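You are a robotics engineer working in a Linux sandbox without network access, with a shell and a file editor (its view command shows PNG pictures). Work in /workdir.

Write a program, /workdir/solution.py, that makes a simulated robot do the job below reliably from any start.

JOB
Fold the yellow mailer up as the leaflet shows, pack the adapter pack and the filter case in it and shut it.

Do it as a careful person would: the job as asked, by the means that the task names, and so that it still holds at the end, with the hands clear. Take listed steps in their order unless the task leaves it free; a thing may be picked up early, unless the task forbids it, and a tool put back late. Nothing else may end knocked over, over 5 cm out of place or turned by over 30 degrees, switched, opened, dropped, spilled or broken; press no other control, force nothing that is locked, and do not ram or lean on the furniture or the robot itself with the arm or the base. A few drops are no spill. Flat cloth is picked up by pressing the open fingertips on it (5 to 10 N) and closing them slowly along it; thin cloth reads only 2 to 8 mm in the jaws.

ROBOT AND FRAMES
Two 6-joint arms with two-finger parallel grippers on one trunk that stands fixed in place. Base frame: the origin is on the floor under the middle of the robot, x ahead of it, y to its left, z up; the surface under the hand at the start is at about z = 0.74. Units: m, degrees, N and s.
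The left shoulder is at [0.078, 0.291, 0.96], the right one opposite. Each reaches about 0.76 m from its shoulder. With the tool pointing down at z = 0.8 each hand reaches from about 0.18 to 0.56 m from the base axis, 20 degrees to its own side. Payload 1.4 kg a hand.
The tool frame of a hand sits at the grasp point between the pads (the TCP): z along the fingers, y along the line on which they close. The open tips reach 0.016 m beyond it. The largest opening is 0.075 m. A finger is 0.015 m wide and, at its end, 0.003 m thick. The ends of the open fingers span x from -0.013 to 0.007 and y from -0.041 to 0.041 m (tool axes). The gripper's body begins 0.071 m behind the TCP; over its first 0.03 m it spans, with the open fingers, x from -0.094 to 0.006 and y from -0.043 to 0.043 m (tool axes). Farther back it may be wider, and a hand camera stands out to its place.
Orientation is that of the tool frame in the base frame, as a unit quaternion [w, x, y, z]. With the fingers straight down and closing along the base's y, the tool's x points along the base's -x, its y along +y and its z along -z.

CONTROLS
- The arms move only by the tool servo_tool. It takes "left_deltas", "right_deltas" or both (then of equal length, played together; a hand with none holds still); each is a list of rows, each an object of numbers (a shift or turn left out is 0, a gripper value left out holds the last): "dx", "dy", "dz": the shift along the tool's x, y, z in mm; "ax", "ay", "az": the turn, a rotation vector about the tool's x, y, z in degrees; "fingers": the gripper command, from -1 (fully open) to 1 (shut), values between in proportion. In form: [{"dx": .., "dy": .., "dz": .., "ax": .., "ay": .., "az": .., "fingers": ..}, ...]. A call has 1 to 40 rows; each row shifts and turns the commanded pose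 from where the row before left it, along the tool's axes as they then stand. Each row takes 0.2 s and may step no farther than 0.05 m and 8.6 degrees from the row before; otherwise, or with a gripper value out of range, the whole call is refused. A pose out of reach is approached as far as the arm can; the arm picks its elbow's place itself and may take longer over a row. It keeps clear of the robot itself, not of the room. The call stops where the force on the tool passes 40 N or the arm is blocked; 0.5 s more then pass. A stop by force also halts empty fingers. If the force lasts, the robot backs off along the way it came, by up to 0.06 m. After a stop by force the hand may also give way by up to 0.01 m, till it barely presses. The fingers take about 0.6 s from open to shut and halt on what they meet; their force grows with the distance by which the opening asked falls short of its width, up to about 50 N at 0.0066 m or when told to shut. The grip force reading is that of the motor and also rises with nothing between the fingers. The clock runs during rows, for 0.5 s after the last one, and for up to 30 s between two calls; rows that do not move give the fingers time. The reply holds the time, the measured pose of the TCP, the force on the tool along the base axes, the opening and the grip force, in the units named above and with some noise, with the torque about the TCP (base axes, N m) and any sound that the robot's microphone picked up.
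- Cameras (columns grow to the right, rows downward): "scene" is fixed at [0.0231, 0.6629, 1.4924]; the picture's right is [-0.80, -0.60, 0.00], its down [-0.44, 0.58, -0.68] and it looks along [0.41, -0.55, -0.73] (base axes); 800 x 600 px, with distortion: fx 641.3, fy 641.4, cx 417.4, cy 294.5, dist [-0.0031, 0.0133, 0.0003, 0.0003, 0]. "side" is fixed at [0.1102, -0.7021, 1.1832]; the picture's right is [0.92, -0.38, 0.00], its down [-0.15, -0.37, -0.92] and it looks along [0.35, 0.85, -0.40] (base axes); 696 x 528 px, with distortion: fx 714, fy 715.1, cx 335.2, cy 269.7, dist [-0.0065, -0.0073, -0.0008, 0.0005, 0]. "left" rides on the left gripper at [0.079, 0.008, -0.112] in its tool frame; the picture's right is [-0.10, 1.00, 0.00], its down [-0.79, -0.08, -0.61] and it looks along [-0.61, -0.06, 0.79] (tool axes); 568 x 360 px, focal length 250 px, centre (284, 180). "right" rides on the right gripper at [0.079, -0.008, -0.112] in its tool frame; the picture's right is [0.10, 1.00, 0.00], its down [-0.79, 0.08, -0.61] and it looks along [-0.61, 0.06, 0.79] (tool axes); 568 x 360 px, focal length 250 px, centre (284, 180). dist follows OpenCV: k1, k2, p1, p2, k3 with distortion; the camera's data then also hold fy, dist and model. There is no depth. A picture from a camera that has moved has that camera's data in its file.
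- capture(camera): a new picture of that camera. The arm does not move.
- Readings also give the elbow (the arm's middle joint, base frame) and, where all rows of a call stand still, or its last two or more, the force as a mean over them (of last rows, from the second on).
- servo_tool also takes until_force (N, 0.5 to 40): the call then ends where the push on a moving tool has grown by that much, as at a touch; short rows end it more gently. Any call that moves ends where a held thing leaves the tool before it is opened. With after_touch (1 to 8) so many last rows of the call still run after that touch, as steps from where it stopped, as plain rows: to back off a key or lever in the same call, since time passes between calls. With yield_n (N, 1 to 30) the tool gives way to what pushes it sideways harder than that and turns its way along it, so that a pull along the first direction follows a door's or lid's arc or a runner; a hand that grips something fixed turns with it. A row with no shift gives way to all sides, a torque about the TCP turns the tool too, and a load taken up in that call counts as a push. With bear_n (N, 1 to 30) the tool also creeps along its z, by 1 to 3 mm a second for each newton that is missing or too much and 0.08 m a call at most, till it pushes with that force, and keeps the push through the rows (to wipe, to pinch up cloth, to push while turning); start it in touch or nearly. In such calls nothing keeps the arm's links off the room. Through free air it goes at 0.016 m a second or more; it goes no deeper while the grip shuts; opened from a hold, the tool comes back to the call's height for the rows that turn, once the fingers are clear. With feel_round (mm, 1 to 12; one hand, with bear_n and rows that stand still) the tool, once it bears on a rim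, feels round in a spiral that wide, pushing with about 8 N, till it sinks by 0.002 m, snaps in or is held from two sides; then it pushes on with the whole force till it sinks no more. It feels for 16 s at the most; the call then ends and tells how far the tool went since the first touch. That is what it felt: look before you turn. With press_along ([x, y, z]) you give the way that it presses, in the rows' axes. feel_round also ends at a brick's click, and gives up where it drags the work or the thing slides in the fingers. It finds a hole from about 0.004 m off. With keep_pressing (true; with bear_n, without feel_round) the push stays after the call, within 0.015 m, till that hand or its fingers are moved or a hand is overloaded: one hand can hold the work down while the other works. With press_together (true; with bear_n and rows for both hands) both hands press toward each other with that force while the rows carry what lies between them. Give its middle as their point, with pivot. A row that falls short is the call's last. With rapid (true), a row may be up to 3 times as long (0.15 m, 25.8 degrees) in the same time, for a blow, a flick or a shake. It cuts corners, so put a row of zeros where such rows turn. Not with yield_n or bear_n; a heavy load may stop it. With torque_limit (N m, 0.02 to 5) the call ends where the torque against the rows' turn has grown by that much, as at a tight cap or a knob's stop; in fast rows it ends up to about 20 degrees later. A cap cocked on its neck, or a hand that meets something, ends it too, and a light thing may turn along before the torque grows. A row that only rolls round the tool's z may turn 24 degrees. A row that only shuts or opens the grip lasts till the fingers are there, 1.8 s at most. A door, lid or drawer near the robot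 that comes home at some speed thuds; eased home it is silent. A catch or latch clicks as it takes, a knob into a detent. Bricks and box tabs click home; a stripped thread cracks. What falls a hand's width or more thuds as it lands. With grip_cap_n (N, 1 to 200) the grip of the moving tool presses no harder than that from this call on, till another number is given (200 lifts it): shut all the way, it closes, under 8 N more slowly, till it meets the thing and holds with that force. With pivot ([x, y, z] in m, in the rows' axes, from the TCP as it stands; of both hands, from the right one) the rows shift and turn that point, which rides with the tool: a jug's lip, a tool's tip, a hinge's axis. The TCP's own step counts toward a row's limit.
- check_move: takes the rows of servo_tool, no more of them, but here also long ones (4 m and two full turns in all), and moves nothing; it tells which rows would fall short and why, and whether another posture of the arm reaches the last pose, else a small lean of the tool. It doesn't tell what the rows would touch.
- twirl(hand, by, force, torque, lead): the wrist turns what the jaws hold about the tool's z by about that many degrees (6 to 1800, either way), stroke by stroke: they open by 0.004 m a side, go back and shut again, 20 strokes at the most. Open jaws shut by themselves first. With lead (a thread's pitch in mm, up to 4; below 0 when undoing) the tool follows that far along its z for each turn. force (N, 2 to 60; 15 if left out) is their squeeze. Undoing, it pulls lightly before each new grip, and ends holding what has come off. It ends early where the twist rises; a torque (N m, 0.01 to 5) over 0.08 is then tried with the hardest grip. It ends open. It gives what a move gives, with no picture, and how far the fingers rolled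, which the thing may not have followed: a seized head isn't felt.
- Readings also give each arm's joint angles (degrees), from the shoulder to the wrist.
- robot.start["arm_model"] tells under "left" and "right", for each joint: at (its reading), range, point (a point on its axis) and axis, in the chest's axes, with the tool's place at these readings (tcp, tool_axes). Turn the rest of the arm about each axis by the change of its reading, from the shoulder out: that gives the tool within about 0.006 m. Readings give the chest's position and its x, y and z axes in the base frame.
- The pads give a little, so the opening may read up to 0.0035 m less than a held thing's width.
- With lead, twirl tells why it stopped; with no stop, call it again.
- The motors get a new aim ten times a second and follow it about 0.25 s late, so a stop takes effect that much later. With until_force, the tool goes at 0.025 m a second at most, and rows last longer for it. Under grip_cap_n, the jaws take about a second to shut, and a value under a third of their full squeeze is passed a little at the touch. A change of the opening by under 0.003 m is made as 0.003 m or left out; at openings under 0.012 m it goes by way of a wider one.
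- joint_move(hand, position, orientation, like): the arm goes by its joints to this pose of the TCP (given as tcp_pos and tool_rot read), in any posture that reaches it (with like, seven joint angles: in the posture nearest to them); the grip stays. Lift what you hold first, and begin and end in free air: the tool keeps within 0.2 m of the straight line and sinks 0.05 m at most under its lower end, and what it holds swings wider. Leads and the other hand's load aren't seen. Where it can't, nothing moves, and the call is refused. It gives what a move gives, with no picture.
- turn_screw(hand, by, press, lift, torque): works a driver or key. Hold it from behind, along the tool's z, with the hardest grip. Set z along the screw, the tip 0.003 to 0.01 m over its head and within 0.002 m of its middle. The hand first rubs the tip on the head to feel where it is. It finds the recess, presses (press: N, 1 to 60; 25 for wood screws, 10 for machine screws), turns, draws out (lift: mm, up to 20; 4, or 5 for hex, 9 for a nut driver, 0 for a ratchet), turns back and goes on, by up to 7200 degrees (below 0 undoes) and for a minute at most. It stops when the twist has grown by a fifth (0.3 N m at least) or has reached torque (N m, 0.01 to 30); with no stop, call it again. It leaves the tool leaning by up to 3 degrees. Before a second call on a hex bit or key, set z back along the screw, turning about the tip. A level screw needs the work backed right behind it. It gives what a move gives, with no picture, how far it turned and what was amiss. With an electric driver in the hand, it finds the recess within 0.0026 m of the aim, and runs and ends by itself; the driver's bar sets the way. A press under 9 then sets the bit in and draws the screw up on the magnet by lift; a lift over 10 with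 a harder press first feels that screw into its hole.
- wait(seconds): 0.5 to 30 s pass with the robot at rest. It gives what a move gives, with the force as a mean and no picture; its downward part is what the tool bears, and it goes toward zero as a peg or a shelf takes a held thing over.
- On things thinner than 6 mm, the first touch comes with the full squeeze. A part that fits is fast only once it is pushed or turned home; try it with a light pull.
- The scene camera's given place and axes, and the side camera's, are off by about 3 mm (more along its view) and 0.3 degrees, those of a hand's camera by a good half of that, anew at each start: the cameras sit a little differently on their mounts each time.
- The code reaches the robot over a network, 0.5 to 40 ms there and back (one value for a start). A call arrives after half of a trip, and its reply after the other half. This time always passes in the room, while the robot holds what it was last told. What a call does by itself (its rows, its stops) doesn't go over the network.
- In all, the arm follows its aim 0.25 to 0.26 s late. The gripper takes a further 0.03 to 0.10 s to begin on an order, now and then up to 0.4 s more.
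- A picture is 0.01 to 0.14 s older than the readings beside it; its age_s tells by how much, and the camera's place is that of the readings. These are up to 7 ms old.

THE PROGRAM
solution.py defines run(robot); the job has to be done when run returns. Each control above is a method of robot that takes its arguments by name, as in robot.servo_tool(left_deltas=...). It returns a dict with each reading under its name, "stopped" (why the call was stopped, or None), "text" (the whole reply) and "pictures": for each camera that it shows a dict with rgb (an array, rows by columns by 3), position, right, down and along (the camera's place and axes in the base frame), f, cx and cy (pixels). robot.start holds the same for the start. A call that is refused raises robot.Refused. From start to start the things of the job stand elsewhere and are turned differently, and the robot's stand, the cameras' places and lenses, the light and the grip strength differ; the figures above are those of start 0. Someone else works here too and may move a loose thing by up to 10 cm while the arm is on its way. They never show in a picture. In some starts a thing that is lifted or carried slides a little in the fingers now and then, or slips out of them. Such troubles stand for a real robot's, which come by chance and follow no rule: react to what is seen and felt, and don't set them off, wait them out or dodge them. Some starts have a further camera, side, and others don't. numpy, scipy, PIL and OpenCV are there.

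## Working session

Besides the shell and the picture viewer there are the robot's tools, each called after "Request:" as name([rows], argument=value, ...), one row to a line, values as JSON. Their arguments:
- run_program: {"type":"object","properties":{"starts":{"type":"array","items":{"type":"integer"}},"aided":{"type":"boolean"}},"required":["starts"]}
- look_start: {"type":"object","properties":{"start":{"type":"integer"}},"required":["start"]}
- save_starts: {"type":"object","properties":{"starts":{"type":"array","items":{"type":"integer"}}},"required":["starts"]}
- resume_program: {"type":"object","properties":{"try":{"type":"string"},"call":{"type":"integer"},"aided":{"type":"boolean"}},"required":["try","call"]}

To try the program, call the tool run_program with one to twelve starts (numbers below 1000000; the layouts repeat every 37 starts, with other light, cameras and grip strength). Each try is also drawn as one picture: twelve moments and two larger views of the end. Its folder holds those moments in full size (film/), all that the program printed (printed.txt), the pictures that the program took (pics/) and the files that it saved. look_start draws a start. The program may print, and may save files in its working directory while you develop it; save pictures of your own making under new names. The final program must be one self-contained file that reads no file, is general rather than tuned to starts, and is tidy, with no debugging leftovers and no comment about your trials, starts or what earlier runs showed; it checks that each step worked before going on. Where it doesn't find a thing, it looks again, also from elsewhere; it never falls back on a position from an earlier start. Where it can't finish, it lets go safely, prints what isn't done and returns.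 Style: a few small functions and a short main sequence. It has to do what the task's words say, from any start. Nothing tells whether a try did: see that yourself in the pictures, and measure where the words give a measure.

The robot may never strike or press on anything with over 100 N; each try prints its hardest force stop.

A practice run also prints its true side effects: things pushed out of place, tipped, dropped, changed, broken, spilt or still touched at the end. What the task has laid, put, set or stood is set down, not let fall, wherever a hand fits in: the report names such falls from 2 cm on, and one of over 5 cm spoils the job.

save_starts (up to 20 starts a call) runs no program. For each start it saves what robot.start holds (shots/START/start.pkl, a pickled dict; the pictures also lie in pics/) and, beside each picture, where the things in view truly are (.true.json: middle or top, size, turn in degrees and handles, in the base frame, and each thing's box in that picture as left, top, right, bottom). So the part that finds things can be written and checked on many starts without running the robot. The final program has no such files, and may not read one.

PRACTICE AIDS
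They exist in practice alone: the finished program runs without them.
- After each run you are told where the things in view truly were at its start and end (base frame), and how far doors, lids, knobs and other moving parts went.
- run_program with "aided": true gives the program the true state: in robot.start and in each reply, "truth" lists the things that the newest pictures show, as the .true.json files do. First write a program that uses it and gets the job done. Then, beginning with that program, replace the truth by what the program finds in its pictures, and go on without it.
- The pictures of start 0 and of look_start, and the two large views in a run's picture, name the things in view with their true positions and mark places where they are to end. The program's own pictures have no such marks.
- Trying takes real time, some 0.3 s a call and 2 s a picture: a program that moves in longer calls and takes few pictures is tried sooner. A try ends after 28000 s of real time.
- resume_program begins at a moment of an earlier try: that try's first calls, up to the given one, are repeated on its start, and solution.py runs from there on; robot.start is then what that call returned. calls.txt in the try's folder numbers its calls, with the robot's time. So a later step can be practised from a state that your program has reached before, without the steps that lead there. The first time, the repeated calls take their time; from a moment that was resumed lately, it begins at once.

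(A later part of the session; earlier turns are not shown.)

```bash
cd /workdir && cat src/c_arms.py src/d_look.py
```

```text
# ---------------------------------------------------------------- the arms

DOWN = np.diag([-1.0, 1, -1])
FLANGE = pose((166.3, 0, -44), np.array([[0, 0, 1.0], [0, 1, 0], [-1, 0, 0]]))
TIP = np.array([3.0, 0, 15])
ROOM = np.array([[-143, -83, 40, -82, 8, -112], [168, 113, 168, 82, 172, 112]])
STIFFNESS = np.array([350, 420, 160, 21, 21, 14.0])
OPEN = 75.0
AXES = 'dx', 'dy', 'dz', 'ax', 'ay', 'az', 'fingers'
SHORTFALL = r'(left|right) hand out of reach.*?row (\d+):.*?short by ([\d.]+) m and ([\d.]+) degrees'


def forward(s, q):
    """The tool's pose for the joint angles of the left (s = 1) or right (s = -1) arm."""
    T = np.eye(4)
    for p, axis, angle in (((60, 300 * s, 960), -s * Z, q[0]), ((20, 0, 0), Y, q[1]), ((0, 0, 264), Y, q[2] - 90),
                           ((245, 0, 60), Y, q[3]), ((74, 0, 0), s * Z, q[4] - 90), ((0, 0, 0), -s * X, q[5])):
        T = T @ pose(p, turn(axis, angle))
    return T @ FLANGE


def joints(s, T):
    wrist = T @ inv(FLANGE)
    x, y, z = wrist[:3, 3] - (60, 300 * s, 960)
    swing = np.degrees(np.arctan2(y, x))
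    R = turn(Z, -swing) @ wrist[:3, :3]
    aside = np.degrees(np.arcsin(np.clip(R[1, 0], -1, 1)))
    dip = wrap(np.degrees(np.arctan2(-R[2, 0], R[0, 0])) - 90) + 90
    R = (turn(Y, dip) @ turn(Z, aside)).T @ R
    r = np.hypot(x, y) - 20 - 74 * np.cos(np.radians(dip))
    h = z + 74 * np.sin(np.radians(dip))
    upper, fore = 264, np.hypot(245, 60)
    d = np.clip(np.hypot(r, h), 20, upper + fore - 0.01)
    shoulder = 90 - np.degrees(np.arctan2(h, r) + np.arccos((upper ** 2 + d * d - fore ** 2) / (2 * upper * d)))
    elbow = 180 - np.degrees(np.arccos((upper ** 2 + fore ** 2 - d * d) / (2 * upper * fore)) - np.arctan2(60, 245))
    return np.array([-s * swing, shoulder, elbow, dip - shoulder - elbow + 90, 90 + s * aside,
                     -s * np.degrees(np.arctan2(R[2, 1], R[1, 1]))])


def within_reach(s, T, tip):
    """The joint angles that put the tip where this pose has it, with the tool leaning as little as may be."""
    def misfit(q):
        reached = forward(s, q)
        return np.r_[3 * (apply(reached, tip) - apply(T, tip)), rotvec(T[:3, :3].T @ reached[:3, :3])]

    q = joints(s, T)
    if (q == q.clip(*ROOM)).all():
        return q
    return least_squares(misfit, q.clip(ROOM[0] + 0.01, ROOM[1] - 0.01), bounds=ROOM, xtol=1e-4).x


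def at(x, y, z, yaw=0, pitch=0, roll=0, gap=0, finger=0, push=0, fx=0, fy=0):
    """A stop of the left hand; the right hand takes its mirror image. The fingertips are at x, y, z:
    the middle between them, or the tip on the tool's +y (finger = 1) or -y (finger = -1) side.
    At yaw 0 the jaws close along y and the camera is on the -x side. pitch lowers the camera's side,
    roll lowers the -y side. gap is the opening, push the force downward, fx and fy that along x and y."""
    return np.array([x, y, z, yaw, pitch, roll, gap, finger, push, fx, fy], float)


def changed(stop, **values):
    names = 'x y z yaw pitch roll gap finger push fx fy'.split()
    return np.array([values.get(name, old) for name, old in zip(names, stop)], float)


def above(stop, height):
    return changed(stop, z=stop[2] + height, push=0, fx=0, fy=0)


def behind(stop, distance):
    """The stop drawn back along the fingers."""
    return np.r_[stop[:3] - distance * tool_pose(stop)[:3, 2], stop[3:8], 0, 0, 0]


def carried(stop, T):
    """The stop, with its force, taken along by a rigid motion."""
    fx, fy, fz = T[:3, :3] @ (stop[9], stop[10], -stop[8])
    return changed(stop_of(T @ tool_pose(stop), stop[6], stop[7]), push=-fz, fx=fx, fy=fy)


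def tool_pose(stop):
    R = turn(Z, stop[3]) @ turn(Y, -stop[4]) @ turn(X, stop[5]) @ DOWN
    return pose(stop[:3] - R @ (TIP + stop[7] * stop[6] / 2 * Y), R)


def stop_of(T, gap, finger):
    R = T[:3, :3] @ DOWN
    angles = np.degrees([np.arctan2(R[1, 0], R[0, 0]), np.arcsin(R[2, 0]), np.arctan2(R[2, 1], R[2, 2])])
    return at(*apply(T, TIP + finger * gap / 2 * Y), *angles, gap, finger)


class Hand:
    """One arm: what it was last told, and how its true poses differ from its readings."""
    DOUBT = np.array([1, 1, 1, 3, 3, 3, 15, 15, 15, 1, 1, 1, 1.5, 1.5, 1.5, 0.2, 0.2, 0.2])

    def __init__(self, name, reply):
        self.name, self.s = name, 1 if name == 'left' else -1
        self.mirror = np.array([1, self.s, 1, self.s, 1, self.s, 1, self.s, 1, 1, self.s])
        self.set_errors(np.zeros(18))
        self.told = self.aim = self.reading(reply)
        self.gap = min(OPEN, reply[name + '_gripper_width'] * 1000)

    def set_errors(self, errors):
        """Six joint offsets, the shift of the arm's foot and that of the camera."""
        foot = pose((60, 300 * self.s, 900))
        self.errors, self.foot, self.mount = errors, foot @ shift(errors[6:12]) @ inv(foot), shift(errors[12:])

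    def reading(self, reply):
        w, *v = reply[self.name + '_tool_rot']
        sine = np.linalg.norm(v)
        return pose(np.array(reply[self.name + '_tcp_pos']) * 1000,
                    turn(np.array(v) / sine, 2 * np.degrees(np.arctan2(sine, w))))

    def true(self, reading):
        return self.foot @ forward(self.s, joints(self.s, reading) + self.errors[:6])

    def place_camera(self, picture):
        picture.pose = self.true(picture.reading) @ self.mount @ picture.on_tool
        return picture

    def order(self, frame, stop):
        """What to tell the arm so that it comes to this stop and pushes as asked."""
        tip = TIP + stop[7] * stop[6] / 2 * Y
        q = within_reach(self.s, inv(self.foot) @ frame @ tool_pose(stop), tip)
        if stop[8:].any():
            moved = np.array([apply(forward(self.s, q + 0.01 * e), tip) for e in np.eye(6)])
            levers = (moved - apply(forward(self.s, q), tip)) / np.radians(0.01) / 1000
            q = q + np.degrees(levers @ frame[:3, :3] @ (stop[9], stop[10], -stop[8]) / STIFFNESS)
        return forward(self.s, q - self.errors[:6])

    def path(self, frame, stops, speed):
        """Orders, one for each row, that lead through the stops."""
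        stops = np.atleast_2d(stops) * self.mirror
        here = stop_of(inv(frame) @ self.true(self.told), self.gap, stops[0, 7])
        rows = []
        for there in stops:
            short = wrap(here[3] - there[3])
            for way_round in (short, short - 360 * np.sign(short)):
                here[3] = there[3] + way_round
                orders = [self.order(frame, stop) for stop in np.linspace(here, there, 9)]
                if abs(np.diff([joints(self.s, order)[5] for order in orders])).max() < 120:
                    break
            steps = np.array([unshift(inv(a) @ b) for a, b in zip(orders, orders[1:])])
            seconds = 8 * max(np.linalg.norm(steps[:, :3], axis=1).max() / speed,
                              np.linalg.norm(steps[:, 3:], axis=1).max() / 41, abs(there[6] - here[6]) / 800)
            line = np.linspace(here, there, 2 + int(seconds / 0.2))[1:]
            rows += [(self.order(frame, stop), stop[6]) for stop in line]
            here = there.copy()
        return rows

    def row(self, order, gap):
        step = unshift(inv(self.told) @ order)
        step = np.round(step / max(1, np.linalg.norm(step[:3]) / 49.5, np.linalg.norm(step[3:]) / 8.55), 2)
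        self.told, self.aim, self.gap = self.told @ shift(step), order, gap
        values = np.r_[step, np.clip(1 - 2 * gap / OPEN, -1, 1)]
        return dict(zip(AXES, values.tolist()))


class Cell:
    """The robot and what is known of the things before it."""

    def __init__(self, robot):
        self.robot, self.reply = robot, robot.start
        self.hands = self.left, self.right = Hand('left', self.reply), Hand('right', self.reply)
        self.mailer = Mailer(WORLD)
        self.table, self.clicks, self.locked, self.inside = None, 0, set(), {}

    @property
    def fold(self):
        return self.mailer.fold

    def other(self, hand):
        return self.right if hand is self.left else self.left

    def move(self, plans, speed=240, frame=None, may_slip=False, **options):
        """Lead each hand through its stops, given in the mailer frame unless another is named."""
        frame = self.mailer.frame if frame is None else frame
        paths = {hand: hand.path(frame, stops, speed) for hand, stops in plans.items()}
        hitches = 0
        while any(paths.values()):
            count = min(40, max(map(len, paths.values())))
            done = self.send({hand: (path + [path[-1] if path else (hand.aim, hand.gap)] * count)[:count]
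                              for hand, path in paths.items()}, options)
            stopped = self.reply['stopped']
            if stopped and not (may_slip and 'left the tool' in stopped):
                raise Failed(f'the arm stopped: {stopped}')
            paths = {hand: paths.get(hand, [])[done:] for hand in (self.hands if stopped else paths)}
            astray = [hand for hand, path in paths.items() if not path and abs(unshift(inv(hand.told) @ hand.aim)).max() > 1]
            if astray and hitches < 4:
                hitches += 1
                paths.update({hand: [(hand.aim, hand.gap)] for hand in astray})
        if any(abs(unshift(inv(hand.told) @ hand.aim)).max() > 10 for hand in plans):
            raise Failed('a pose is out of reach')

    def send(self, paths, options):
        """One call of rows. Keeps track of what each arm holds to afterwards, and gives the number of rows done."""
        told = {hand: [hand.told] for hand in paths}
        rows = {hand.name + '_deltas': [] for hand in paths}
        for hand, path in paths.items():
            for order, gap in path:
                rows[hand.name + '_deltas'].append(hand.row(order, gap))
                told[hand].append(hand.told)
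            done = len(path)
        self.reply = self.robot.servo_tool(**rows, **options)
        self.clicks += 'click' in str(self.reply.get('heard'))
        if self.reply['stopped']:
            for hand in self.hands:
                hand.told = hand.reading(self.reply)
            return int(re.search(r'row (\d+)|$', self.reply['stopped'])[1] or done)
        shortfalls = {name: [float(v) for v in values] for name, *values in re.findall(SHORTFALL, self.reply['text'])}
        done = min([done] + [int(values[0]) for values in shortfalls.values()])
        for hand, poses in told.items():
            _, metres, degrees = shortfalls.get(hand.name, (0, 0, 0))
            step = unshift(inv(poses[done - 1]) @ poses[done])
            length = np.linalg.norm(step[:3]) + 2 * np.linalg.norm(step[3:]) + 1e-6
            hand.told = poses[done - 1] @ shift(step * max(1 - (1000 * metres + 2 * degrees) / length, 0))
        return done

    def can_reach(self, hand, stops, frame):
        """Ask the robot whether the hand can follow these stops."""
        orders = [order for order, _ in hand.path(frame, stops, 240)]
        orders = [hand.told] + orders[::-1 - len(orders) // 40][::-1]
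        rows = [dict(zip(AXES, unshift(inv(a) @ b).tolist())) for a, b in zip(orders, orders[1:])]
        return 'fall short' not in self.robot.check_move(**{hand.name + '_deltas': rows})['text']

    def wait(self, seconds):
        self.reply = self.robot.wait(seconds=seconds)

    def gap(self, hand):
        return min(OPEN, self.reply[hand.name + '_gripper_width'] * 1000)

    def tip(self, hand, finger=0, frame=None):
        """Where the hand's fingertips are, in the terms of its stops."""
        T = inv(self.mailer.frame if frame is None else frame) @ hand.true(hand.reading(self.reply))
        return stop_of(T, self.gap(hand), finger * hand.s) * hand.mirror

    def look(self, hand):
        """A picture from the hand's camera, with the camera's true pose. The hand rests in free air,
        so its reading also shows whether the track of its orders has been lost."""
        picture = Picture(self.robot.capture(camera=hand.name)['pictures'][hand.name])
        picture.reading = hand.reading(self.reply)
        if abs(unshift(inv(hand.told) @ picture.reading)).max() > 5:
            hand.told = picture.reading
        picture.on_tool = inv(picture.reading) @ picture.pose
        return hand.place_camera(picture)


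def park(cell, *hands):
    """Take these hands out of the way, to their own sides."""
    middle = 0.8 * cell.mailer.frame[1, 3]
    cell.move({hand: [at(340, 330 + hand.s * middle, 200, gap=hand.gap)] for hand in hands}, frame=WORLD)


def back_off(cell):
    """Let go of the card and draw both hands back and up."""
    for hand in cell.hands:
        here = cell.tip(hand, frame=WORLD)
        here = changed(here, gap=min(OPEN, here[6] + 20))
        back = behind(here, np.clip(220 - here[2], 0, 70))
        stops = [here, here, back, changed(back, z=max(back[2], 200))]
        for _ in range(3):
            try:
                cell.move({hand: stops}, speed=120, frame=WORLD, may_slip=True)
                break
            except Failed:
                stops = stops[-1:]


def press(cell, hand, stop, height=40, frame=None):
    """Come down on the flat card and push on it. Gives the height at which the finger feels it."""
    cell.move({hand: [above(stop, height), above(stop, 8)]}, frame=frame)
    cell.move({hand: [above(stop, 0), above(stop, 0), stop, stop]}, speed=50, frame=frame)
    return np.clip(cell.tip(hand, stop[7], frame)[2], CARD - 5, CARD + 2)


# ---------------------------------------------------------------- looking

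BLANK_VIEWS = [at(-10, 130, 110, 0, 15, -45), at(-60, 60, 130, -20, 30, -20), at(-60, 90, 130, -70, 30, 25),
               at(-30, 100, 130, -80, 40, -5), at(-50, 90, 130, -30, 15, -20)]
NEAR_VIEW, FAR_VIEW = at(-70, 130, 150, -40, 35, -15, OPEN), at(-55, 170, 170, -8, 35, 0)


def view_frame(cell):
    """The mailer's frame, as far as the arms can follow it."""
    return on_table(*np.clip(place_of(cell.mailer.frame), (390, 110, 0), (430, 260, 12)))


def find_blank(cell, attempt=0):
    """Find the flat blank anywhere on the table. The arms hide parts of it, so they take a new stand each time."""
    first = cell.robot.start['pictures']
    cell.move({hand: [at(320, 400, 250, -30 * attempt, 0, 0, OPEN)] * 3 for hand in cell.hands}, frame=WORLD)
    pictures = [Picture(cell.robot.capture(camera=name)['pictures'][name]) for name in ('scene', 'side') if name in first]
    pictures += [cell.look(hand) for hand in cell.hands] if attempt else map(Picture, first.values())
    cell.mailer = match_outline(pictures, cell.mailer, grid(range(250, 650, 50), range(-200, 500, 50), range(0, 360, 20)))


def solve_errors(sightings, frame):
    """The arms' errors and the blank's place, from its poses as the hand cameras saw them."""
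    hands = list(sightings)

    def misfit(v):
        rest = [v[:3] / 20]
        blank = frame @ pose((v[0], v[1], 0), turn(Z, v[2]))
        for hand, errors in zip(hands, v[3:].reshape(-1, 18)):
            hand.set_errors(errors)
            rest.append(errors / Hand.DOUBT)
            for picture, seen in sightings[hand]:
                rest.append(unshift(inv(blank) @ hand.true(picture.reading) @ hand.mount @ seen) / np.repeat([0.4, 0.1], 3))
        return np.concatenate(rest)

    best = least_squares(misfit, np.zeros(3 + 18 * len(hands)), method='lm').x
    return np.abs(misfit(best)).max(), frame @ pose((best[0], best[1], 0), turn(Z, best[2]))


def sight_blank(cell, hand):
    """Pictures of the flat blank from several sides, each with the blank's pose on the tool."""
    sightings = []
    park(cell, cell.other(hand))
    for view in BLANK_VIEWS:
        cell.move({hand: [view] * 3}, frame=view_frame(cell))
        picture = cell.look(hand)
        seen, share = fit([picture], match_tilt(picture, cell.mailer), [20, 20, 20, 4, 4, 4], {}, (28, 20, 14, 9, 6, 4, 2, 2))
        if share > 0.5:
            sightings.append((picture, picture.on_tool @ inv(picture.pose) @ seen.frame))
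    return sightings


def calibrate(cell):
    """Work out the arms' errors by looking at the flat blank. Gives the pictures, with their true poses."""
    for attempt in (1, 2, 3):
        sightings = {hand: sight_blank(cell, hand) for hand in cell.hands}
        worst, frame = solve_errors(sightings, cell.mailer.frame)
        if worst < 8 and min(map(len, sightings.values())) >= 4:
            cell.mailer.frame = frame
            return [hand.place_camera(picture) for hand in cell.hands for picture, _ in sightings[hand]]
        for hand in cell.hands:
            hand.set_errors(np.zeros(18))
        find_blank(cell, attempt)
    raise Failed('the blank is not to be made out')


def survey(cell, loose=(), before=None, hands=None):
    """Look at the mailer, as a rule with both hands, and update its place and the named creases."""
    hands = hands or cell.hands
    guesses = [cell.mailer] + ([Mailer(cell.mailer.frame, before)] if before else [])
    views = [FAR_VIEW, NEAR_VIEW] if cell.mailer.fold['left inner wall'] > 80 else [NEAR_VIEW, FAR_VIEW]
    pictures = []
    for view in views + [above(FAR_VIEW, 100)]:
        cell.move({hand: [view] * 3 for hand in hands}, frame=view_frame(cell))
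        pictures = pictures[-2:] + [cell.look(hand) for hand in hands]
        mailer, share = locate(pictures, guesses, loose)
        if share > 0.3 and outline_share(pictures, mailer) > 0.6:
            cell.mailer = mailer
            return pictures
    raise Failed('the mailer is not to be made out')
```

```bash
cd /workdir && cat src/e_place.py src/g_pack.py
```

```text
# ---------------------------------------------------------------- room on the table

class Table:
    """Where the table ends in front, and how far each place on it is from the things that stand there."""
    STEP, SHAPE, CORNER = 5, (180, 240), np.array([100, -500])

    def __init__(self, pictures, mailer):
        cells = np.dstack([*np.indices(self.SHAPE), np.zeros(self.SHAPE)]) * self.STEP + (*self.CORNER, TABLE)
        blank = np.uint8(panel_at(apply(inv(mailer.frame), cells.reshape(-1, 3))) >= 0).reshape(self.SHAPE)
        under, near = (cv2.dilate(blank, np.ones((size, size))) > 0 for size in (5, 21))
        votes = np.zeros(self.SHAPE)
        for picture in pictures:
            pixel = picture.pixels(cells)
            colour = np.log(np.stack([sample(c, pixel) for c in cv2.split(picture.rgb)], -1) + 5)
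            seen = sample(picture.unhidden, pixel, 0) > 0.99
            colour -= np.median(colour[seen & near & ~under], 0)
            bare = (np.ptp(colour, axis=-1) < 0.09) & (colour.mean(-1) > -0.6) & (colour.mean(-1) < 0.3)
            votes += seen * np.where(bare, 1, -0.9)
        no_table = ((votes > 0) & ~under).sum(1)[:self.cell(mailer.frame[:3, 3])[0]] < 10
        self.edge = self.CORNER[0] + self.STEP * np.flatnonzero(np.r_[True, no_table])[-1]
        taken = np.uint8((votes < 0) & ~under & (cells[..., 0] > self.edge + 25))
        taken = cv2.morphologyEx(taken, cv2.MORPH_OPEN, np.ones((5, 5)))
        self.distance = cv2.distanceTransform(1 - taken, cv2.DIST_L2, 5) * self.STEP

    def cell(self, points):
        return tuple(np.round((points[..., :2] - self.CORNER) / self.STEP).astype(int).clip(0, np.array(self.SHAPE) - 1).T)

    def crowding(self, rim, place, room=15):
        """By how much the mailer at this place comes too near to things, or to the table's edge."""
        nearest = self.distance[self.cell(apply(on_table(*place), rim))].min()
        return max(room - nearest, 0) + max(self.edge + 75 - place[0], 0)


WORK_PLACE, PLAY = np.array([392, 140, 10]), np.array([14, 22, 5])
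GRIP_RADIUS = 95


def low_rim(mailer):
    rim = mailer.rim()[::3]
    return rim[rim[:, 2] < 70]


def work_place(cell):
    """The free place for the mailer that is handiest for the arms."""
    rim = low_rim(cell.mailer)
    return min(WORK_PLACE + grid(range(-60, 61, 6), range(0, 181, 6), [0]),
               key=lambda place: abs(place - WORK_PLACE) @ (1, 0.6, 0) + 20 * cell.table.crowding(rim, place))


def in_place(cell, leeway=1):
    here = place_of(cell.mailer.frame)
    off = here - work_place(cell)
    return (abs(off) < leeway * PLAY).all() and cell.table.crowding(low_rim(cell.mailer), here, 5) < 10 * leeway


def turning_place(cell, here, goal):
    """Where to turn the blank on its way, so that it sweeps over nothing."""
    def cost(via):
        corners = np.array([here, (*via, here[2]), (*via, goal[2]), goal])
        path = np.linspace(corners[:-1], corners[1:], 9)[1:].reshape(-1, 3)
        length = np.linalg.norm(np.diff(corners[:, :2], axis=0), axis=1) @ (1.2, 0, 1)
        return length + 0.5 * max(via[1] - 220, 0) + 5 * sum(cell.table.crowding(rim, place) for place in path)

    rim = low_rim(cell.mailer)
    return min(grid(range(345, 441, 15), range(110, 321, 15)), key=cost)


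def drag(cell, grips, motion):
    """Press a fingertip of each hand on the blank, at these points, and shift or turn it. The fingers
    creep on the card, so they go farther than it is to go; what the soft arms lag is made up for at the end."""
    here, plans = place_of(cell.mailer.frame), {}
    travel = np.linalg.norm(motion * (1, 1, np.radians(GRIP_RADIUS)))
    stroke = np.linspace(0, motion * (1.2 + 7 / travel), 3 + int(abs(motion[2]) / 6))
    for hand, point in grips.items():
        points = np.array([apply(on_table(*here + step) @ inv(on_table(*here)), (*point, TABLE))[:2] for step in stroke])
        pull = np.gradient(points, axis=0)
        pull *= 6 / np.linalg.norm(pull, axis=1)[:, None]
        plans[hand] = np.array([at(*p, CARD, -65, 9, -4, 0, 0, 10, *f) for p, f in zip(points * (1, hand.s), pull * (1, hand.s))])
    cell.move({hand: [above(stops[0], 70)] for hand, stops in plans.items()}, frame=WORLD)
    for hand, stops in plans.items():
        stops[:, 2] = press(cell, hand, changed(stops[0], fx=0, fy=0), 20, WORLD) - 1
    cell.move(plans, speed=60, frame=WORLD)
    orders = {hand: stops[-1].copy() for hand, stops in plans.items()}
    for _ in range(2):
        for hand, stops in plans.items():
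            orders[hand][:2] += np.clip(stops[-1] - cell.tip(hand, frame=WORLD), -20, 20)[:2]
        cell.move({hand: [stop] * 2 for hand, stop in orders.items()}, speed=60, frame=WORLD)
    ends = {hand: cell.tip(hand, frame=WORLD) for hand in plans}
    cell.move({hand: [changed(stop, z=CARD + 2), above(stop, 70)] for hand, stop in ends.items()}, frame=WORLD)
    cell.mailer.frame = on_table(*here + motion)


def move_blank(cell):
    """One stroke towards the work place: one hand shifts the flat blank, two hands turn it."""
    here, goal = place_of(cell.mailer.frame), work_place(cell)
    by = wrap(goal[2] - here[2])
    askew = abs(by) >= PLAY[2]
    target = turning_place(cell, here, np.r_[goal[:2], here[2] + by]) if askew else goal[:2]
    if askew and np.linalg.norm(target - here[:2]) < 20:
        by = np.clip(by, -55, 55)
        grips = {hand: here[:2] + hand.s * GRIP_RADIUS * way(100 - by / 2 - 4 * np.sign(by)) for hand in cell.hands}
        drag(cell, grips, np.array([0, 0, by]))
    else:
        park(cell, cell.right)
        drag(cell, {cell.left: here[:2]}, np.r_[target - here[:2], 0])


def on_front_wall(gap, tilt=0, y=35):
    """The fingers astride the standing front wall, which is tipped outwards by tilt."""
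    return carried(at(-56.5, y, 29, -90, 30, 0, gap), about((-56.5, 0, CARD / 2), Y, -tilt))


def move_box(cell):
    """Take the mailer by its front wall and slide it to the work place."""
    open_, shut = on_front_wall(34), on_front_wall(0)
    park(cell, cell.right)
    cell.move({cell.left: [changed(above(open_, 70), y=90), above(open_, 40), open_]})
    cell.move({cell.left: [shut] * 4}, grip_cap_n=200)
    cell.mailer.frame = on_table(*work_place(cell))
    cell.move({cell.left: [shut] * 3}, speed=80)
    cell.move({cell.left: [open_] * 3}, may_slip=True)
    cell.move({cell.left: [above(open_, 45), changed(above(open_, 70), y=90)]}, may_slip=True)


# ---------------------------------------------------------------- the goods

# name: length, width and height, and the place across the mailer where it goes
GOODS = {'adapter pack': ((72, 52, 18), 35), 'filter case': ((56, 56, 17), -35)}
GOODS_VIEWS = [at(430, 330, 240, -90, 0, 0, OPEN), at(430, 170, 240, -90, 0, 0, OPEN), at(340, 250, 240, -20, 0, 0, OPEN),
               at(500, 300, 200, -70, 0, 0, OPEN), at(360, 390, 240, -90, 0, 0, OPEN), at(380, 60, 260, -90, 0, 0, OPEN)]
GRASP, UPRIGHT = at(3, 0, 9, 0, 33, 0, OPEN), at(0, 0, 9, 0, -8, 0, OPEN)
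BESIDE_BOX = changed(GRASP, y=155, z=85, gap=0)
# the room that the open fingers, the gripper's body and the camera take, in the tool's frame
HAND_PARTS = np.array([[(-18, -46, -71), (12, 46, 20)], [(-100, -48, -230), (12, 48, -66)], [(0, -35, -140), (105, 35, -85)]])


def good_corners(name):
    length, width, height = GOODS[name][0]
    return grid((-length / 2, length / 2), (-width / 2, width / 2), (3.5, 3.5 + height))


def colour_patches(picture, name):
    """Convex outlines of what has the pack's red or the case's blue; the grey table is the measure of the light."""
    pixel = picture.pixels(grid(range(250, 650, 10), range(-400, 400, 10), [TABLE]))
    colours = np.stack([sample(c, pixel) for c in cv2.split(picture.rgb)], -1)[sample(picture.unhidden, pixel, 0) > 0.99]
    r, g, b = np.moveaxis(picture.rgb / np.median(colours[np.ptp(colours, axis=1) < 0.3 * colours.max(1)], 0), -1, 0)
    tint = np.sqrt(r / (g + 0.04) * (r - g > 3 * abs(g - b))) if name == 'adapter pack' else b / (np.maximum(r, g) + 0.025)
    vivid = np.float32(tint > 1.06)[::2, ::2].copy()
    for level in (0.85, 1.08, 1.17, 1.3):
        mask = cv2.morphologyEx(np.uint8(tint > level), cv2.MORPH_OPEN, np.ones((2, 2)))
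        mask = cv2.morphologyEx(mask, cv2.MORPH_CLOSE, np.ones((7, 7)))
        for contour in cv2.findContours(mask, cv2.RETR_LIST, cv2.CHAIN_APPROX_SIMPLE)[0]:
            hull = np.float32(cv2.convexHull(contour)[:, 0]) - 0.5
            if 300 < cv2.contourArea(hull) < min(20000, 40 * covered(vivid, [hull])):
                yield hull


def see_good(picture, name):
    """The place where a patch of the good's colour, size and shape lies in the picture; or None."""
    def overlap(place):
        outline = cv2.convexHull(np.float32(picture.pixels(apply(on_table(*place), shape))))
        shared = cv2.intersectConvexConvex(patch, outline)[0]
        return shared / (cv2.contourArea(patch) + cv2.contourArea(outline) - shared)

    shapes = [good_corners(name)] + ([grid((-25.5, 25.5), (-25.5, 25.5), [20.5])] if name == 'filter case' else [])
    best, found = 0.78, None
    for patch in colour_patches(picture, name):
        for shape in shapes:
            x, y = picture.on_plane(cv2.minAreaRect(patch)[0], TABLE + shape[:, 2].mean())
            if 180 < x < 780 and abs(y) < 560:
                place = climb(overlap, grid([x], [y], range(0, 180, 20)), [6, 6, 12], 5)
                if overlap(place) > best:
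                    best, found = overlap(place), place
    return found


def see_packed(cell, name):
    """Look into the mailer: the place of this good if it is there, or None."""
    view = at(-20, 10, 130, -90, -8, 0, OPEN)
    park(cell, cell.right)
    cell.move({cell.left: [changed(view, x=-40, y=110)] + [view] * 3})
    place = see_good(cell.look(cell.left), name)
    cell.move({cell.left: [changed(view, x=-40, y=110), FAR_VIEW]})
    return place if place is not None and (abs(apply(inv(cell.mailer.frame), (*place[:2], TABLE))) < (55, 85, 1)).all() else None


def find_good(cell, name):
    for view in GOODS_VIEWS:
        cell.move({cell.right: [view] * 3}, frame=WORLD)
        place = see_good(cell.look(cell.right), name)
        if place is not None:
            return place
    raise Failed(f'the {name} is not to be found')


def awkwardness(cell, frame, stop):
    """How far the right hand must lean to reach this stop, and how far it comes too near the robot or the mailer."""
    T = frame @ tool_pose(stop * cell.right.mirror)
    reached = forward(-1, within_reach(-1, T, TIP))
    nearest = apply(reached, grid([-20, 100], (-30, 30), (-71, -135)))[:, 0].min()
    card = apply(inv(reached) @ cell.mailer.frame, cell.mailer.rim())[:, None]
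    touched = ((card > HAND_PARTS[:, 0]) & (card < HAND_PARTS[:, 1])).all(2).sum()
    return np.linalg.norm(rotvec(T[:3, :3].T @ reached[:3, :3])) + max(175 - nearest, 0) + 4 * np.sqrt(touched)


def best_grasp(cell, name, place):
    """The easiest way to take a good: one of its frames that look alike, and the leaning or the upright stop."""
    def cost(grasp):
        frame, stop = grasp
        return awkwardness(cell, frame, stop) + 12 * (stop is UPRIGHT) + 0.02 * abs(wrap(place_of(frame)[2] - 25))

    frames = [on_table(*place[:2], place[2] + a) for a in range(0, 360, 180 if name == 'adapter pack' else 90)]
    for frame, stop in sorted(((frame, stop) for frame in frames for stop in (GRASP, UPRIGHT)), key=cost):
        if cost((frame, stop)) < 60 and cell.can_reach(cell.right, [above(stop, 130), stop], frame):
            return frame, stop
    raise Failed(f'there is no getting at the {name}')


def holds(cell, name):
    return abs(cell.gap(cell.right) - GOODS[name][0][1]) < 6


def grip(cell, name, frame, stop):
    cell.move({cell.right: [above(stop, 35), stop, stop]}, speed=100, frame=frame)
    cell.move({cell.right: [changed(stop, gap=0)] * 5}, frame=frame, grip_cap_n=25)
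    if not holds(cell, name):
        raise Failed(f'the {name} is not in the fingers')
    return frame, changed(stop, gap=0)


def pick(cell, name):
    """Find a good, look again from close by and grip it. Gives its frame and the stop."""
    hand, place = cell.right, find_good(cell, name)
    for _ in range(4):
        frame, stop = best_grasp(cell, name, place)
        view = behind(changed(stop, pitch=min(stop[4], 10)), 100)
        cell.move({hand: [above(view, 30)] + [view] * 3}, frame=frame)
        seen = see_good(cell.look(hand), name)
        still = seen is not None and np.linalg.norm((seen - place)[:2]) < 15 and abs(wrap(seen[2] - place[2], 90)) < 12
        place = find_good(cell, name) if seen is None else seen
        if still:
            return grip(cell, name, on_table(*place[:2], place_of(frame)[2] + wrap(place[2] - place_of(frame)[2], 90)), stop)
    raise Failed(f'the {name} does not keep its place')


def set_down(cell, frame, stop, height):
    cell.move({cell.right: [above(stop, height), stop, stop]}, speed=80, frame=frame)
    cell.move({cell.right: [changed(stop, gap=OPEN)] * 3 + [changed(above(stop, 110), gap=OPEN)]}, frame=frame, may_slip=True)


def turn_good(cell, frame, stop):
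    """Set the good down again, turned and if need be shifted so that the leaning hand can take it."""
    def cost(step):
        turned = on_table(*step + (*frame[:2, 3], 0))
        return (awkwardness(cell, turned, GRASP) + awkwardness(cell, turned, UPRIGHT)
                + 0.15 * np.linalg.norm(step[:2]) + 0.02 * abs(step[2] - 80))

    step = min(grid((-25, 0, 25), (-50, -25, 0), range(-10, 111, 30)), key=cost)
    cell.move({cell.right: [above(stop, 4)]}, speed=60, frame=frame)
    set_down(cell, on_table(*step + (*frame[:2, 3], 0)), stop, 4)


def set_in(cell, name):
    """Lower the good in the hand to its place in the mailer, tilted so that the hand clears the side wall."""
    hand, ((_, width, _), y) = cell.right, GOODS[name]
    down = carried(changed(GRASP, x=5, y=-y, z=13, gap=0), about((5, -y, 13), X, -y / 3))
    cell.move({hand: [above(down, 72), above(down, 45)]})
    if not holds(cell, name) or cell.tip(hand)[2] > down[2] + 53:
        raise Failed(f'the {name} does not go in')
    cell.move({hand: [down, down]}, speed=80)
    loose = changed(down, gap=width + 9)
    cell.move({hand: [loose] * 3}, may_slip=True)
    cell.move({hand: [loose, changed(loose, x=-10, z=95), changed(BESIDE_BOX, x=-30, z=120, gap=OPEN)]}, may_slip=True)


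def bring(cell, name):
    """Take a good from the table to the mailer. If that fails while it is held, put it back."""
    hand = cell.right
    for _ in range(3):
        frame, stop = pick(cell, name)
        if stop[4] == GRASP[4]:
            break
        turn_good(cell, frame, stop)
    else:
        raise Failed(f'the {name} lies awkwardly')
    way_in = [changed(BESIDE_BOX, y=max(cell.tip(hand)[1], 200), z=40), changed(BESIDE_BOX, z=40)]
    try:
        cell.move({hand: [above(stop, 30)]}, frame=frame)
        cell.move({hand: way_in})
        survey(cell, hands=[cell.left])
        if not in_place(cell, 3):
            raise Failed('the mailer has shifted')
        cell.move({hand: [BESIDE_BOX]})
        set_in(cell, name)
    except Failed:
        if holds(cell, name):
            cell.move({hand: [changed(cell.tip(hand), z=BESIDE_BOX[2], gap=0), BESIDE_BOX] + way_in[::-1]}, may_slip=True)
            set_down(cell, frame, stop, 30)
        raise


def set_straight(cell, name, place):
    """Lift a good that lies in the mailer, but in the way of the lid's flaps, and set it in again."""
    askew = wrap(place[2] - place_of(cell.mailer.frame)[2], 180 if name == 'adapter pack' else 90)
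    if abs(askew) > 35:
        raise Failed(f'the {name} lies crosswise in the mailer')
    frame, stop = on_table(*place[:2], place_of(cell.mailer.frame)[2] + askew), changed(GRASP, gap=GOODS[name][0][1] + 14)
    cell.move({cell.right: [changed(stop, x=-20, y=150, z=100)]})
    cell.move({cell.right: [above(stop, 80)]}, frame=frame)
    cell.move({cell.right: [above(grip(cell, name, frame, stop)[1], 30)]}, speed=80, frame=frame)
    set_in(cell, name)


def pack(cell, name):
    if cell.inside[name] is None:
        bring(cell, name)
    else:
        set_straight(cell, name, cell.inside[name])


def is_packed(cell, name):
    """Look whether the good lies in the mailer, clear of where the lid's flaps will go."""
    place = cell.inside[name] = see_packed(cell, name)
    if place is None:
        return False
    x, y, _ = apply(inv(cell.mailer.frame) @ on_table(*place), good_corners(name)).T
    return x.min() > -48 and x.max() < 62 and abs(y).max() < 76
```

```bash
cd /workdir && cat src/h_lid.py src/i_main.py; cat sol_dev.py; cat dev2.py; cat build.py
```

```text
# ---------------------------------------------------------------- the lid

WINGS = ['left lid wing', 'right lid wing']
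LID = ['lid', 'tuck flap'] + WINGS


def on_panel(name, stop, lid, tuck=0):
    """A stop given for the upright lid and tuck flap, taken along with the named panel as they bend."""
    upright = {**Mailer(WORLD).fold, **BOX}
    i = NAMES.index(name)
    return carried(stop, panel_poses({**upright, 'lid': lid, 'tuck flap': tuck})[i] @ inv(panel_poses(upright)[i]))


def on_tuck(tuck, lid, pitch, y, gap=0, push=0):
    return changed(on_panel('tuck flap', at(56.5, y, 197.4, -90, pitch, 0, gap), lid, tuck), push=push)


def fold_tuck(cell):
    """Grip the tuck flap from the side and bend it over, pressing the light box down."""
    hand, rest, lid = cell.right, cell.fold['tuck flap'], cell.fold['lid']
    astride = on_tuck(rest, lid, 80, 48, 40)
    cell.move({hand: [changed(astride, x=0, y=160), changed(astride, y=130), astride]})
    cell.move({hand: [on_tuck(rest, lid, 80, 48)] * 4}, grip_cap_n=200)
    cell.move({hand: [on_tuck(rest, lid, 80, 48, push=6)] * 2}, speed=50)
    cell.move({hand: [on_tuck(a, -a / 8, 85, 48, push=7) for a in beyond(rest, [30, 60, 90, 122])]}, speed=80)
    cell.wait(8)
    astride = on_tuck(72, -5, 82, 48, 30)
    cell.move({hand: [on_tuck(a, -10, 85, 48, push=7) for a in (100, 80)] + [changed(astride, gap=0), astride, astride]},
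              speed=90, may_slip=True)
    cell.move({hand: [changed(astride, y=130)]}, may_slip=True)
    cell.fold.update({'tuck flap': 67, 'lid': 0})


def fold_wing(cell, hand):
    """The other hand holds the lid by its tuck flap while this one pushes its wing over."""
    def on_wing(angle, force=0, back=0):
        return on_panel('lid', behind_flap((56.5, 77.3, 128), angle, force, back), -10)

    holder, name, last = cell.other(hand), f'{hand.name} lid wing', 159 if hand is cell.left else 154
    rest, tuck, lid = cell.fold[name], cell.fold['tuck flap'] + 3, cell.fold['lid']
    astride, start = on_tuck(tuck, lid, 25, 10, 50), on_wing(rest, back=15)
    cell.move({holder: [behind(astride, 45), astride], hand: [changed(start, x=0, y=180), changed(start, y=170)]})
    cell.move({holder: [changed(astride, gap=0)] * 4}, grip_cap_n=200)
    cell.move({holder: [changed(astride, gap=0, push=7)] * 2 + [on_tuck(tuck + 5, -10, 25, 10, push=7)] * 2}, speed=50)
    cell.move({hand: [start]})
    cell.move({hand: [on_wing(a, 0.8 + a / 70) for a in [rest] + beyond(rest, [20, 45, 70, 90, 115, 140, last])]}, speed=80)
    cell.wait(10)
    cell.move({hand: [on_wing(115, 1), on_wing(90), on_wing(70), changed(on_wing(70), y=150)]}, speed=120)
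    astride = on_tuck(tuck, 0, 25, 10, 50)
    cell.move({holder: [changed(astride, gap=0), astride, astride]}, may_slip=True)
    cell.move({holder: [behind(astride, 45)]}, may_slip=True)
    cell.fold.update({name: 90, 'lid': 0})


def spanning(near, far, finger, force):
    """The left hand across the lid, with its fingertips at these places (x, z)."""
    dx, dz = np.subtract(far, near) / (1, way(15)[0])
    x, z = far if finger > 0 else near
    return at(x, -45, z, -90, 15, np.degrees(np.arctan2(dz, dx)), np.hypot(dx, dz), finger, -force[1], force[0])


def tucking(lid, tuck, on_flap=0, on_lid=0):
    """One finger bends the tuck flap in while the other bears on the lid."""
    angle, slope = 90 + lid + tuck, np.interp(lid, [0, 20, 60], [3, 20, 35])
    out = 30 * way(angle) + CARD / 2 * way(angle - 90)
    near = (56.5, 62.4) + 110 * way(90 + lid) + out
    far = near + way(slope) * (CARD / 2 - out @ way(lid)) / way(slope - lid)[0]
    return spanning(near, far, -1, on_flap * way(angle + 90) - on_lid * way(lid))


def pressing_lid(lid, near, force):
    return spanning(near, (56.5, 62.4) + 80 * way(90 + lid) + CARD / 2 * way(lid), 1, -force * way(lid))


def shut_lid(cell):
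    """One hand backs the box; the other brings the lid down with the tuck flap bent in, and presses it home."""
    left, right = cell.hands
    lid, tuck, backing = max(cell.fold['lid'], 0), cell.fold['tuck flap'], at(65, 60, 46, -4, 0, -55)
    aside = changed(backing, yaw=4, x=76, y=140, z=70)
    over = changed(tucking(lid, tuck), gap=48)
    cell.move({right: [changed(aside, x=0, y=170, z=100), aside, changed(backing, yaw=2, x=74, y=110)],
               left: [at(-20, 150, 220, -40, 15, 0, 48, -1), changed(over, y=40, z=215), changed(over, z=200)]})
    cell.move({right: [changed(backing, yaw=0, x=72), backing, backing]}, speed=60)
    cell.move({left: [changed(tucking(lid, a, 3), gap=48) for a in beyond(tuck, [90, 110])]}, speed=60)
    cell.move({left: [tucking(lid, 113, 3, 0.5)] * 2}, speed=60, may_slip=True)
    for angles in ((15, 30), (45,), (60,), (71,)):
        if angles[-1] > lid:
            cell.move({left: [tucking(a, 113, 3, 0.5 + a / 40) for a in angles if a > lid]}, speed=60, may_slip=True)
    for stop in ((77, (-53, 71), 3), (83, (-65, 71), 4), (90, (-78, 66), 5), (90, (-78, 66), 9)):
        cell.move({left: [pressing_lid(*stop)] * 2}, speed=60, may_slip=True)
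    cell.wait(10)
    stop = pressing_lid(90, (-78, 66), 0)
    cell.move({left: [stop, above(stop, 80)], right: [changed(backing, yaw=2, x=74), aside]}, may_slip=True)
    cell.fold.update({'lid': 90, 'tuck flap': 90})


# ---------------------------------------------------------------- the job

def achieve(cell, what, done, act, *args, loose=(), tries=3, anywhere=False):
    """Act, look, and act again until it is done."""
    for _ in range(tries):
        if done():
            return
        if not anywhere and cell.fold['lid'] < 20:
            make_room(cell, 2.5)
        before = dict(cell.fold)
        try:
            act(cell, *args)
        except Failed as trouble:
            print(f'{what}: {trouble}')
            back_off(cell)
        survey(cell, loose, before)
    if not done():
        raise Failed(f'could not {what}')


def slide(cell):
    (move_box if cell.fold['front wall'] > 70 else move_blank)(cell)


def make_room(cell, leeway=1):
    achieve(cell, 'slide the mailer within reach', lambda: in_place(cell, leeway), slide, tries=10, anywhere=True)


def lay_out(cell):
    find_blank(cell)
    cell.table = Table(calibrate(cell), cell.mailer)
    make_room(cell)
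    calibrate(cell)


def raise_walls(cell):
    achieve(cell, 'fold the front wall', lambda: cell.fold['front wall'] > 78, raise_front_wall,
            loose=['front wall'] + EARS[::2], tries=8)
    achieve(cell, 'fold the back wall', lambda: cell.fold['back wall'] > 82, fold_back_wall, loose=WALLS + EARS)


def fold_all_ears(cell):
    make_room(cell)
    for hand in (cell.right, cell.left):
        achieve(cell, f'fold the {hand.name} ears', lambda: all(cell.fold[ear] >= 72 for ear in EARS if hand.name in ear),
                fold_ears, hand, loose=WALLS + EARS)


def lock_sides(cell):
    for hand in cell.hands:
        make_room(cell)
        achieve(cell, f'lock the {hand.name} side', lambda: hand.name in cell.locked, fold_side, hand,
                loose=[f'{hand.name} outer wall'])


def pack_goods(cell):
    for name in GOODS:
        make_room(cell)
        achieve(cell, f'pack the {name}', lambda: is_packed(cell, name), pack, name, tries=4)


def fold_lid_flaps(cell):
    achieve(cell, 'fold the tuck flap', lambda: cell.fold['tuck flap'] > 50, fold_tuck, loose=LID)
    for hand, wing in zip(cell.hands, WINGS):
        achieve(cell, f'fold the {wing}', lambda: cell.fold[wing] > 87, fold_wing, hand, loose=LID)


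def shut(cell):
    achieve(cell, 'shut the lid', lambda: cell.fold['lid'] > 84, shut_lid, loose=LID)


STEPS = [lay_out, raise_walls, fold_all_ears, lock_sides, pack_goods, fold_lid_flaps, shut]


def run(robot):
    cell = Cell(robot)
    for i, step in enumerate(STEPS):
        try:
            step(cell)
        except (Failed, robot.Refused) as trouble:
            back_off(cell)
            print(f'Stopped: {trouble}. Not done:', ', '.join(s.__name__.replace('_', ' ') for s in STEPS[i:]))
            return
    print('The mailer is folded, packed and shut.')
import sys;sys.path.insert(0,'/workdir')
from dev2 import *
run=guarded(job)
"""development harness round final.py: truth, marks, resume"""
import os,sys,pickle,copy,time,traceback
import numpy as np
import final
from final import *
np.set_printoptions(precision=1,suppress=True,linewidth=220)
SHORT={n:''.join(w[0] for w in n.split()) for n in NAMES[1:]};SHORT['lid']='lid'
LONG={v:k for k,v in SHORT.items()}
class Spy:
    def __init__(s,robot):
        s.robot=robot;s.start=robot.start;s.Refused=robot.Refused;s.truth={};s.n=0;s.cell=None;s.now={};s.part=0;s.last=robot.start;s.log=open('log.txt','w');s.note(robot.start);s.t0=time.time()
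    def note(s,r):
        for t in r.get('truth',[]): s.truth[t['name'].replace('yellow mailer ','')]=t
    def key(s):
        r=s.last;return np.r_[np.r_[r['left_tcp_pos'],r['right_tcp_pos'],r['left_gripper_width']/3,r['right_gripper_width']/3]*1000,r['left_joint angles'],r['right_joint angles']]
    def mark(s,name):
        s.say(f'MARK {name} call {s.n} t={s.last["clock"]} real={time.time()-s.t0:.0f}')
        if os.environ.get('DRY'): return
        d={k:v for k,v in s.cell.__dict__.items() if k not in('robot','reply')}
        pickle.dump((s.key(),name,s.n,s.truth,d),open(f'/workdir/marks/{os.getpid()}_{time.time():.3f}.pkl','wb'))
    def restore(s):
        if s.start['clock']==0: return None
        best=3;got=None
        for f in sorted(os.listdir('/workdir/marks'),key=lambda f:f.split('_')[1]):
            e=pickle.load(open('/workdir/marks/'+f,'rb'));d=np.abs(e[0]-s.key()).sum()
            if d<best+.5: best=min(best,d);got=e
        assert got,'no mark here'
        s.n=got[2];s.truth={**got[3],**s.truth};s.cell.__dict__.update(got[4]);print('resumed at',got[1],s.n);return got[1]
    def say(s,*a,out=False):
        print(*a,file=s.log,flush=True)
        if out: print(*a)
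    def place(s):
        m=s.truth.get('yellow mailer')
        return np.array([m['centre'][0]*1000,m['centre'][1]*1000,wrap(m['yaw']+90)]) if m else np.zeros(3)
    def state(s):
        if 'yellow mailer' not in s.truth: return ''
        m=s.truth['yellow mailer'];now={SHORT[n]:round(s.truth[n]['now']) for n in NAMES[1:] if n in s.truth}
        now.update(M=(*s.place().round().astype(int).tolist(),round(m['centre'][2]*1000)-741,m.get('tilt')))
        for n in('adapter pack','filter case','goods tray'):
            if n in s.truth: t=s.truth[n];now[n[:3]]=(*[round(v*1000) for v in t['centre']],round(t['yaw']),t.get('tilt'))
        old=s.now;s.now=now
        return ' '.join(f'{k}={v}'.replace(' ','') for k,v in now.items() if old.get(k,0)!=v)
    def __getattr__(s,k):
        def call(**kw):
            r=getattr(s.robot,k)(**kw);s.n+=1;s.note(r)
            if 'left_tcp_pos' in r: s.last=r
            f=next(f for f in traceback.extract_stack()[::-1][1:] if f.name not in('move','send','look','wait','press','<listcomp>','<dictcomp>'))
            t='';c=s.cell
            if k=='servo_tool':
                c.reply=r
                for h in(c.left,c.right):
                    if h.name+'_deltas' in kw:
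                        p=c.tip(h);o=(stop_of(inv(c.mailer.frame)@h.true(h.told),0,0)*h.mirror)[:3]
                        t+=f" {h.name[0].upper()}{p[:3].round().astype(int).tolist()}{(p[:3]-o).round().astype(int).tolist()}w{p[6]:.0f}F{np.round(r[h.name+'_wrist_force']).astype(int).tolist()}".replace(', ',',')
            s.say(s.n,f'{f.name}:{f.lineno}'+t,k if k!='servo_tool' else '',s.state(),r.get('heard') or '')
            for e in r:
                if ('reach' in e or 'clear' in e) and k!='check_move': s.say('  !KEY',s.n,f.name,e[:5],str(r[e])[8:100],out=True)
            if r.get('stopped'): s.say('  !STOP',s.n,f.name,r['stopped'][:100],out=True)
            if k=='capture' and not os.environ.get('DRY'):
                pickle.dump(dict(pic=r['pictures'][kw['camera']],reply={a:b for a,b in s.last.items() if a not in('pictures','arm_model')},truth=dict(s.truth),cam=kw['camera'],where=f.name,
                    errors={h.name:h.errors for h in(c.left,c.right)},frame=c.mailer.frame,fold=dict(c.mailer.fold)),open(f'pic{s.n:03d}.pkl','wb'))
            return r
        return call
def watch(spy,name,after):
    f=getattr(final,name)
    def g(*a,**k):
        r=f(*a,**k);after(r,*a,**k);return r
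    setattr(final,name,g)
def begin(robot):
    spy=Spy(robot);cell=Cell(spy);spy.cell=cell
    def located(r,P,guesses,loose):
        m,share=r;T=spy.truth
        spy.say(f'  seen {share:.2f} {outline_share(P,m):.2f}',place_of(m.frame),place_of(m.frame)-spy.place() if T else '',' '.join(f"{SHORT[n]}={m.fold[n]:.0f}"+(f"/{T[n]['now']:.0f}" if n in T else '') for n in loose))
    watch(spy,'locate',located)
    def good(r,p,name):
        t=spy.truth.get(name);spy.say('  good',name[:3],r,np.array([t['centre'][0]*1000,t['centre'][1]*1000,t['yaw']+90]) if t else '')
    watch(spy,'see_good',good)
    watch(spy,'solve_errors',lambda r,S,f:spy.say(f'  solved {r[0]:.1f}',[len(v) for v in S.values()],place_of(r[1]),spy.place(),out=True))
    watch_steps(spy,cell)
    return spy,cell,spy.restore()
def guarded(f):
    def run(robot):
        try: f(*begin(robot))
        except Exception as e: print('ENDED',repr(e)[:150],[f'{t.name}:{t.lineno}' for t in traceback.extract_tb(e.__traceback__)][1:])
    return run
def job(spy,cell,res,stop=None):
    """the job, with a mark after each part"""
    for k,f in enumerate(final.STEPS):
        if res and k<res[0]: continue
        spy.part=k;f(cell);spy.mark((k+1,f.__name__))
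        if f.__name__==stop: break
def watch_steps(spy,cell):
    f=final.achieve
    def achieve(cell,what,done,act,*a,**k):
        n=[0]
        def counted(*b): n[0]+=1;spy.say('ACT',what,n[0]);act(*b)
        try: f(cell,what,done,counted,*a,**k)
        finally:
            if n[0]>1+('front wall' in what): spy.say(f'{what} x{n[0]}',out=True)
        if n[0] and spy.part>0: spy.mark((spy.part,what))
    final.achieve=achieve
import glob
open('/workdir/final.py','w').write(''.join(open(f).read() for f in sorted(glob.glob('/workdir/src/*.py'))).rstrip()+'\n')
```

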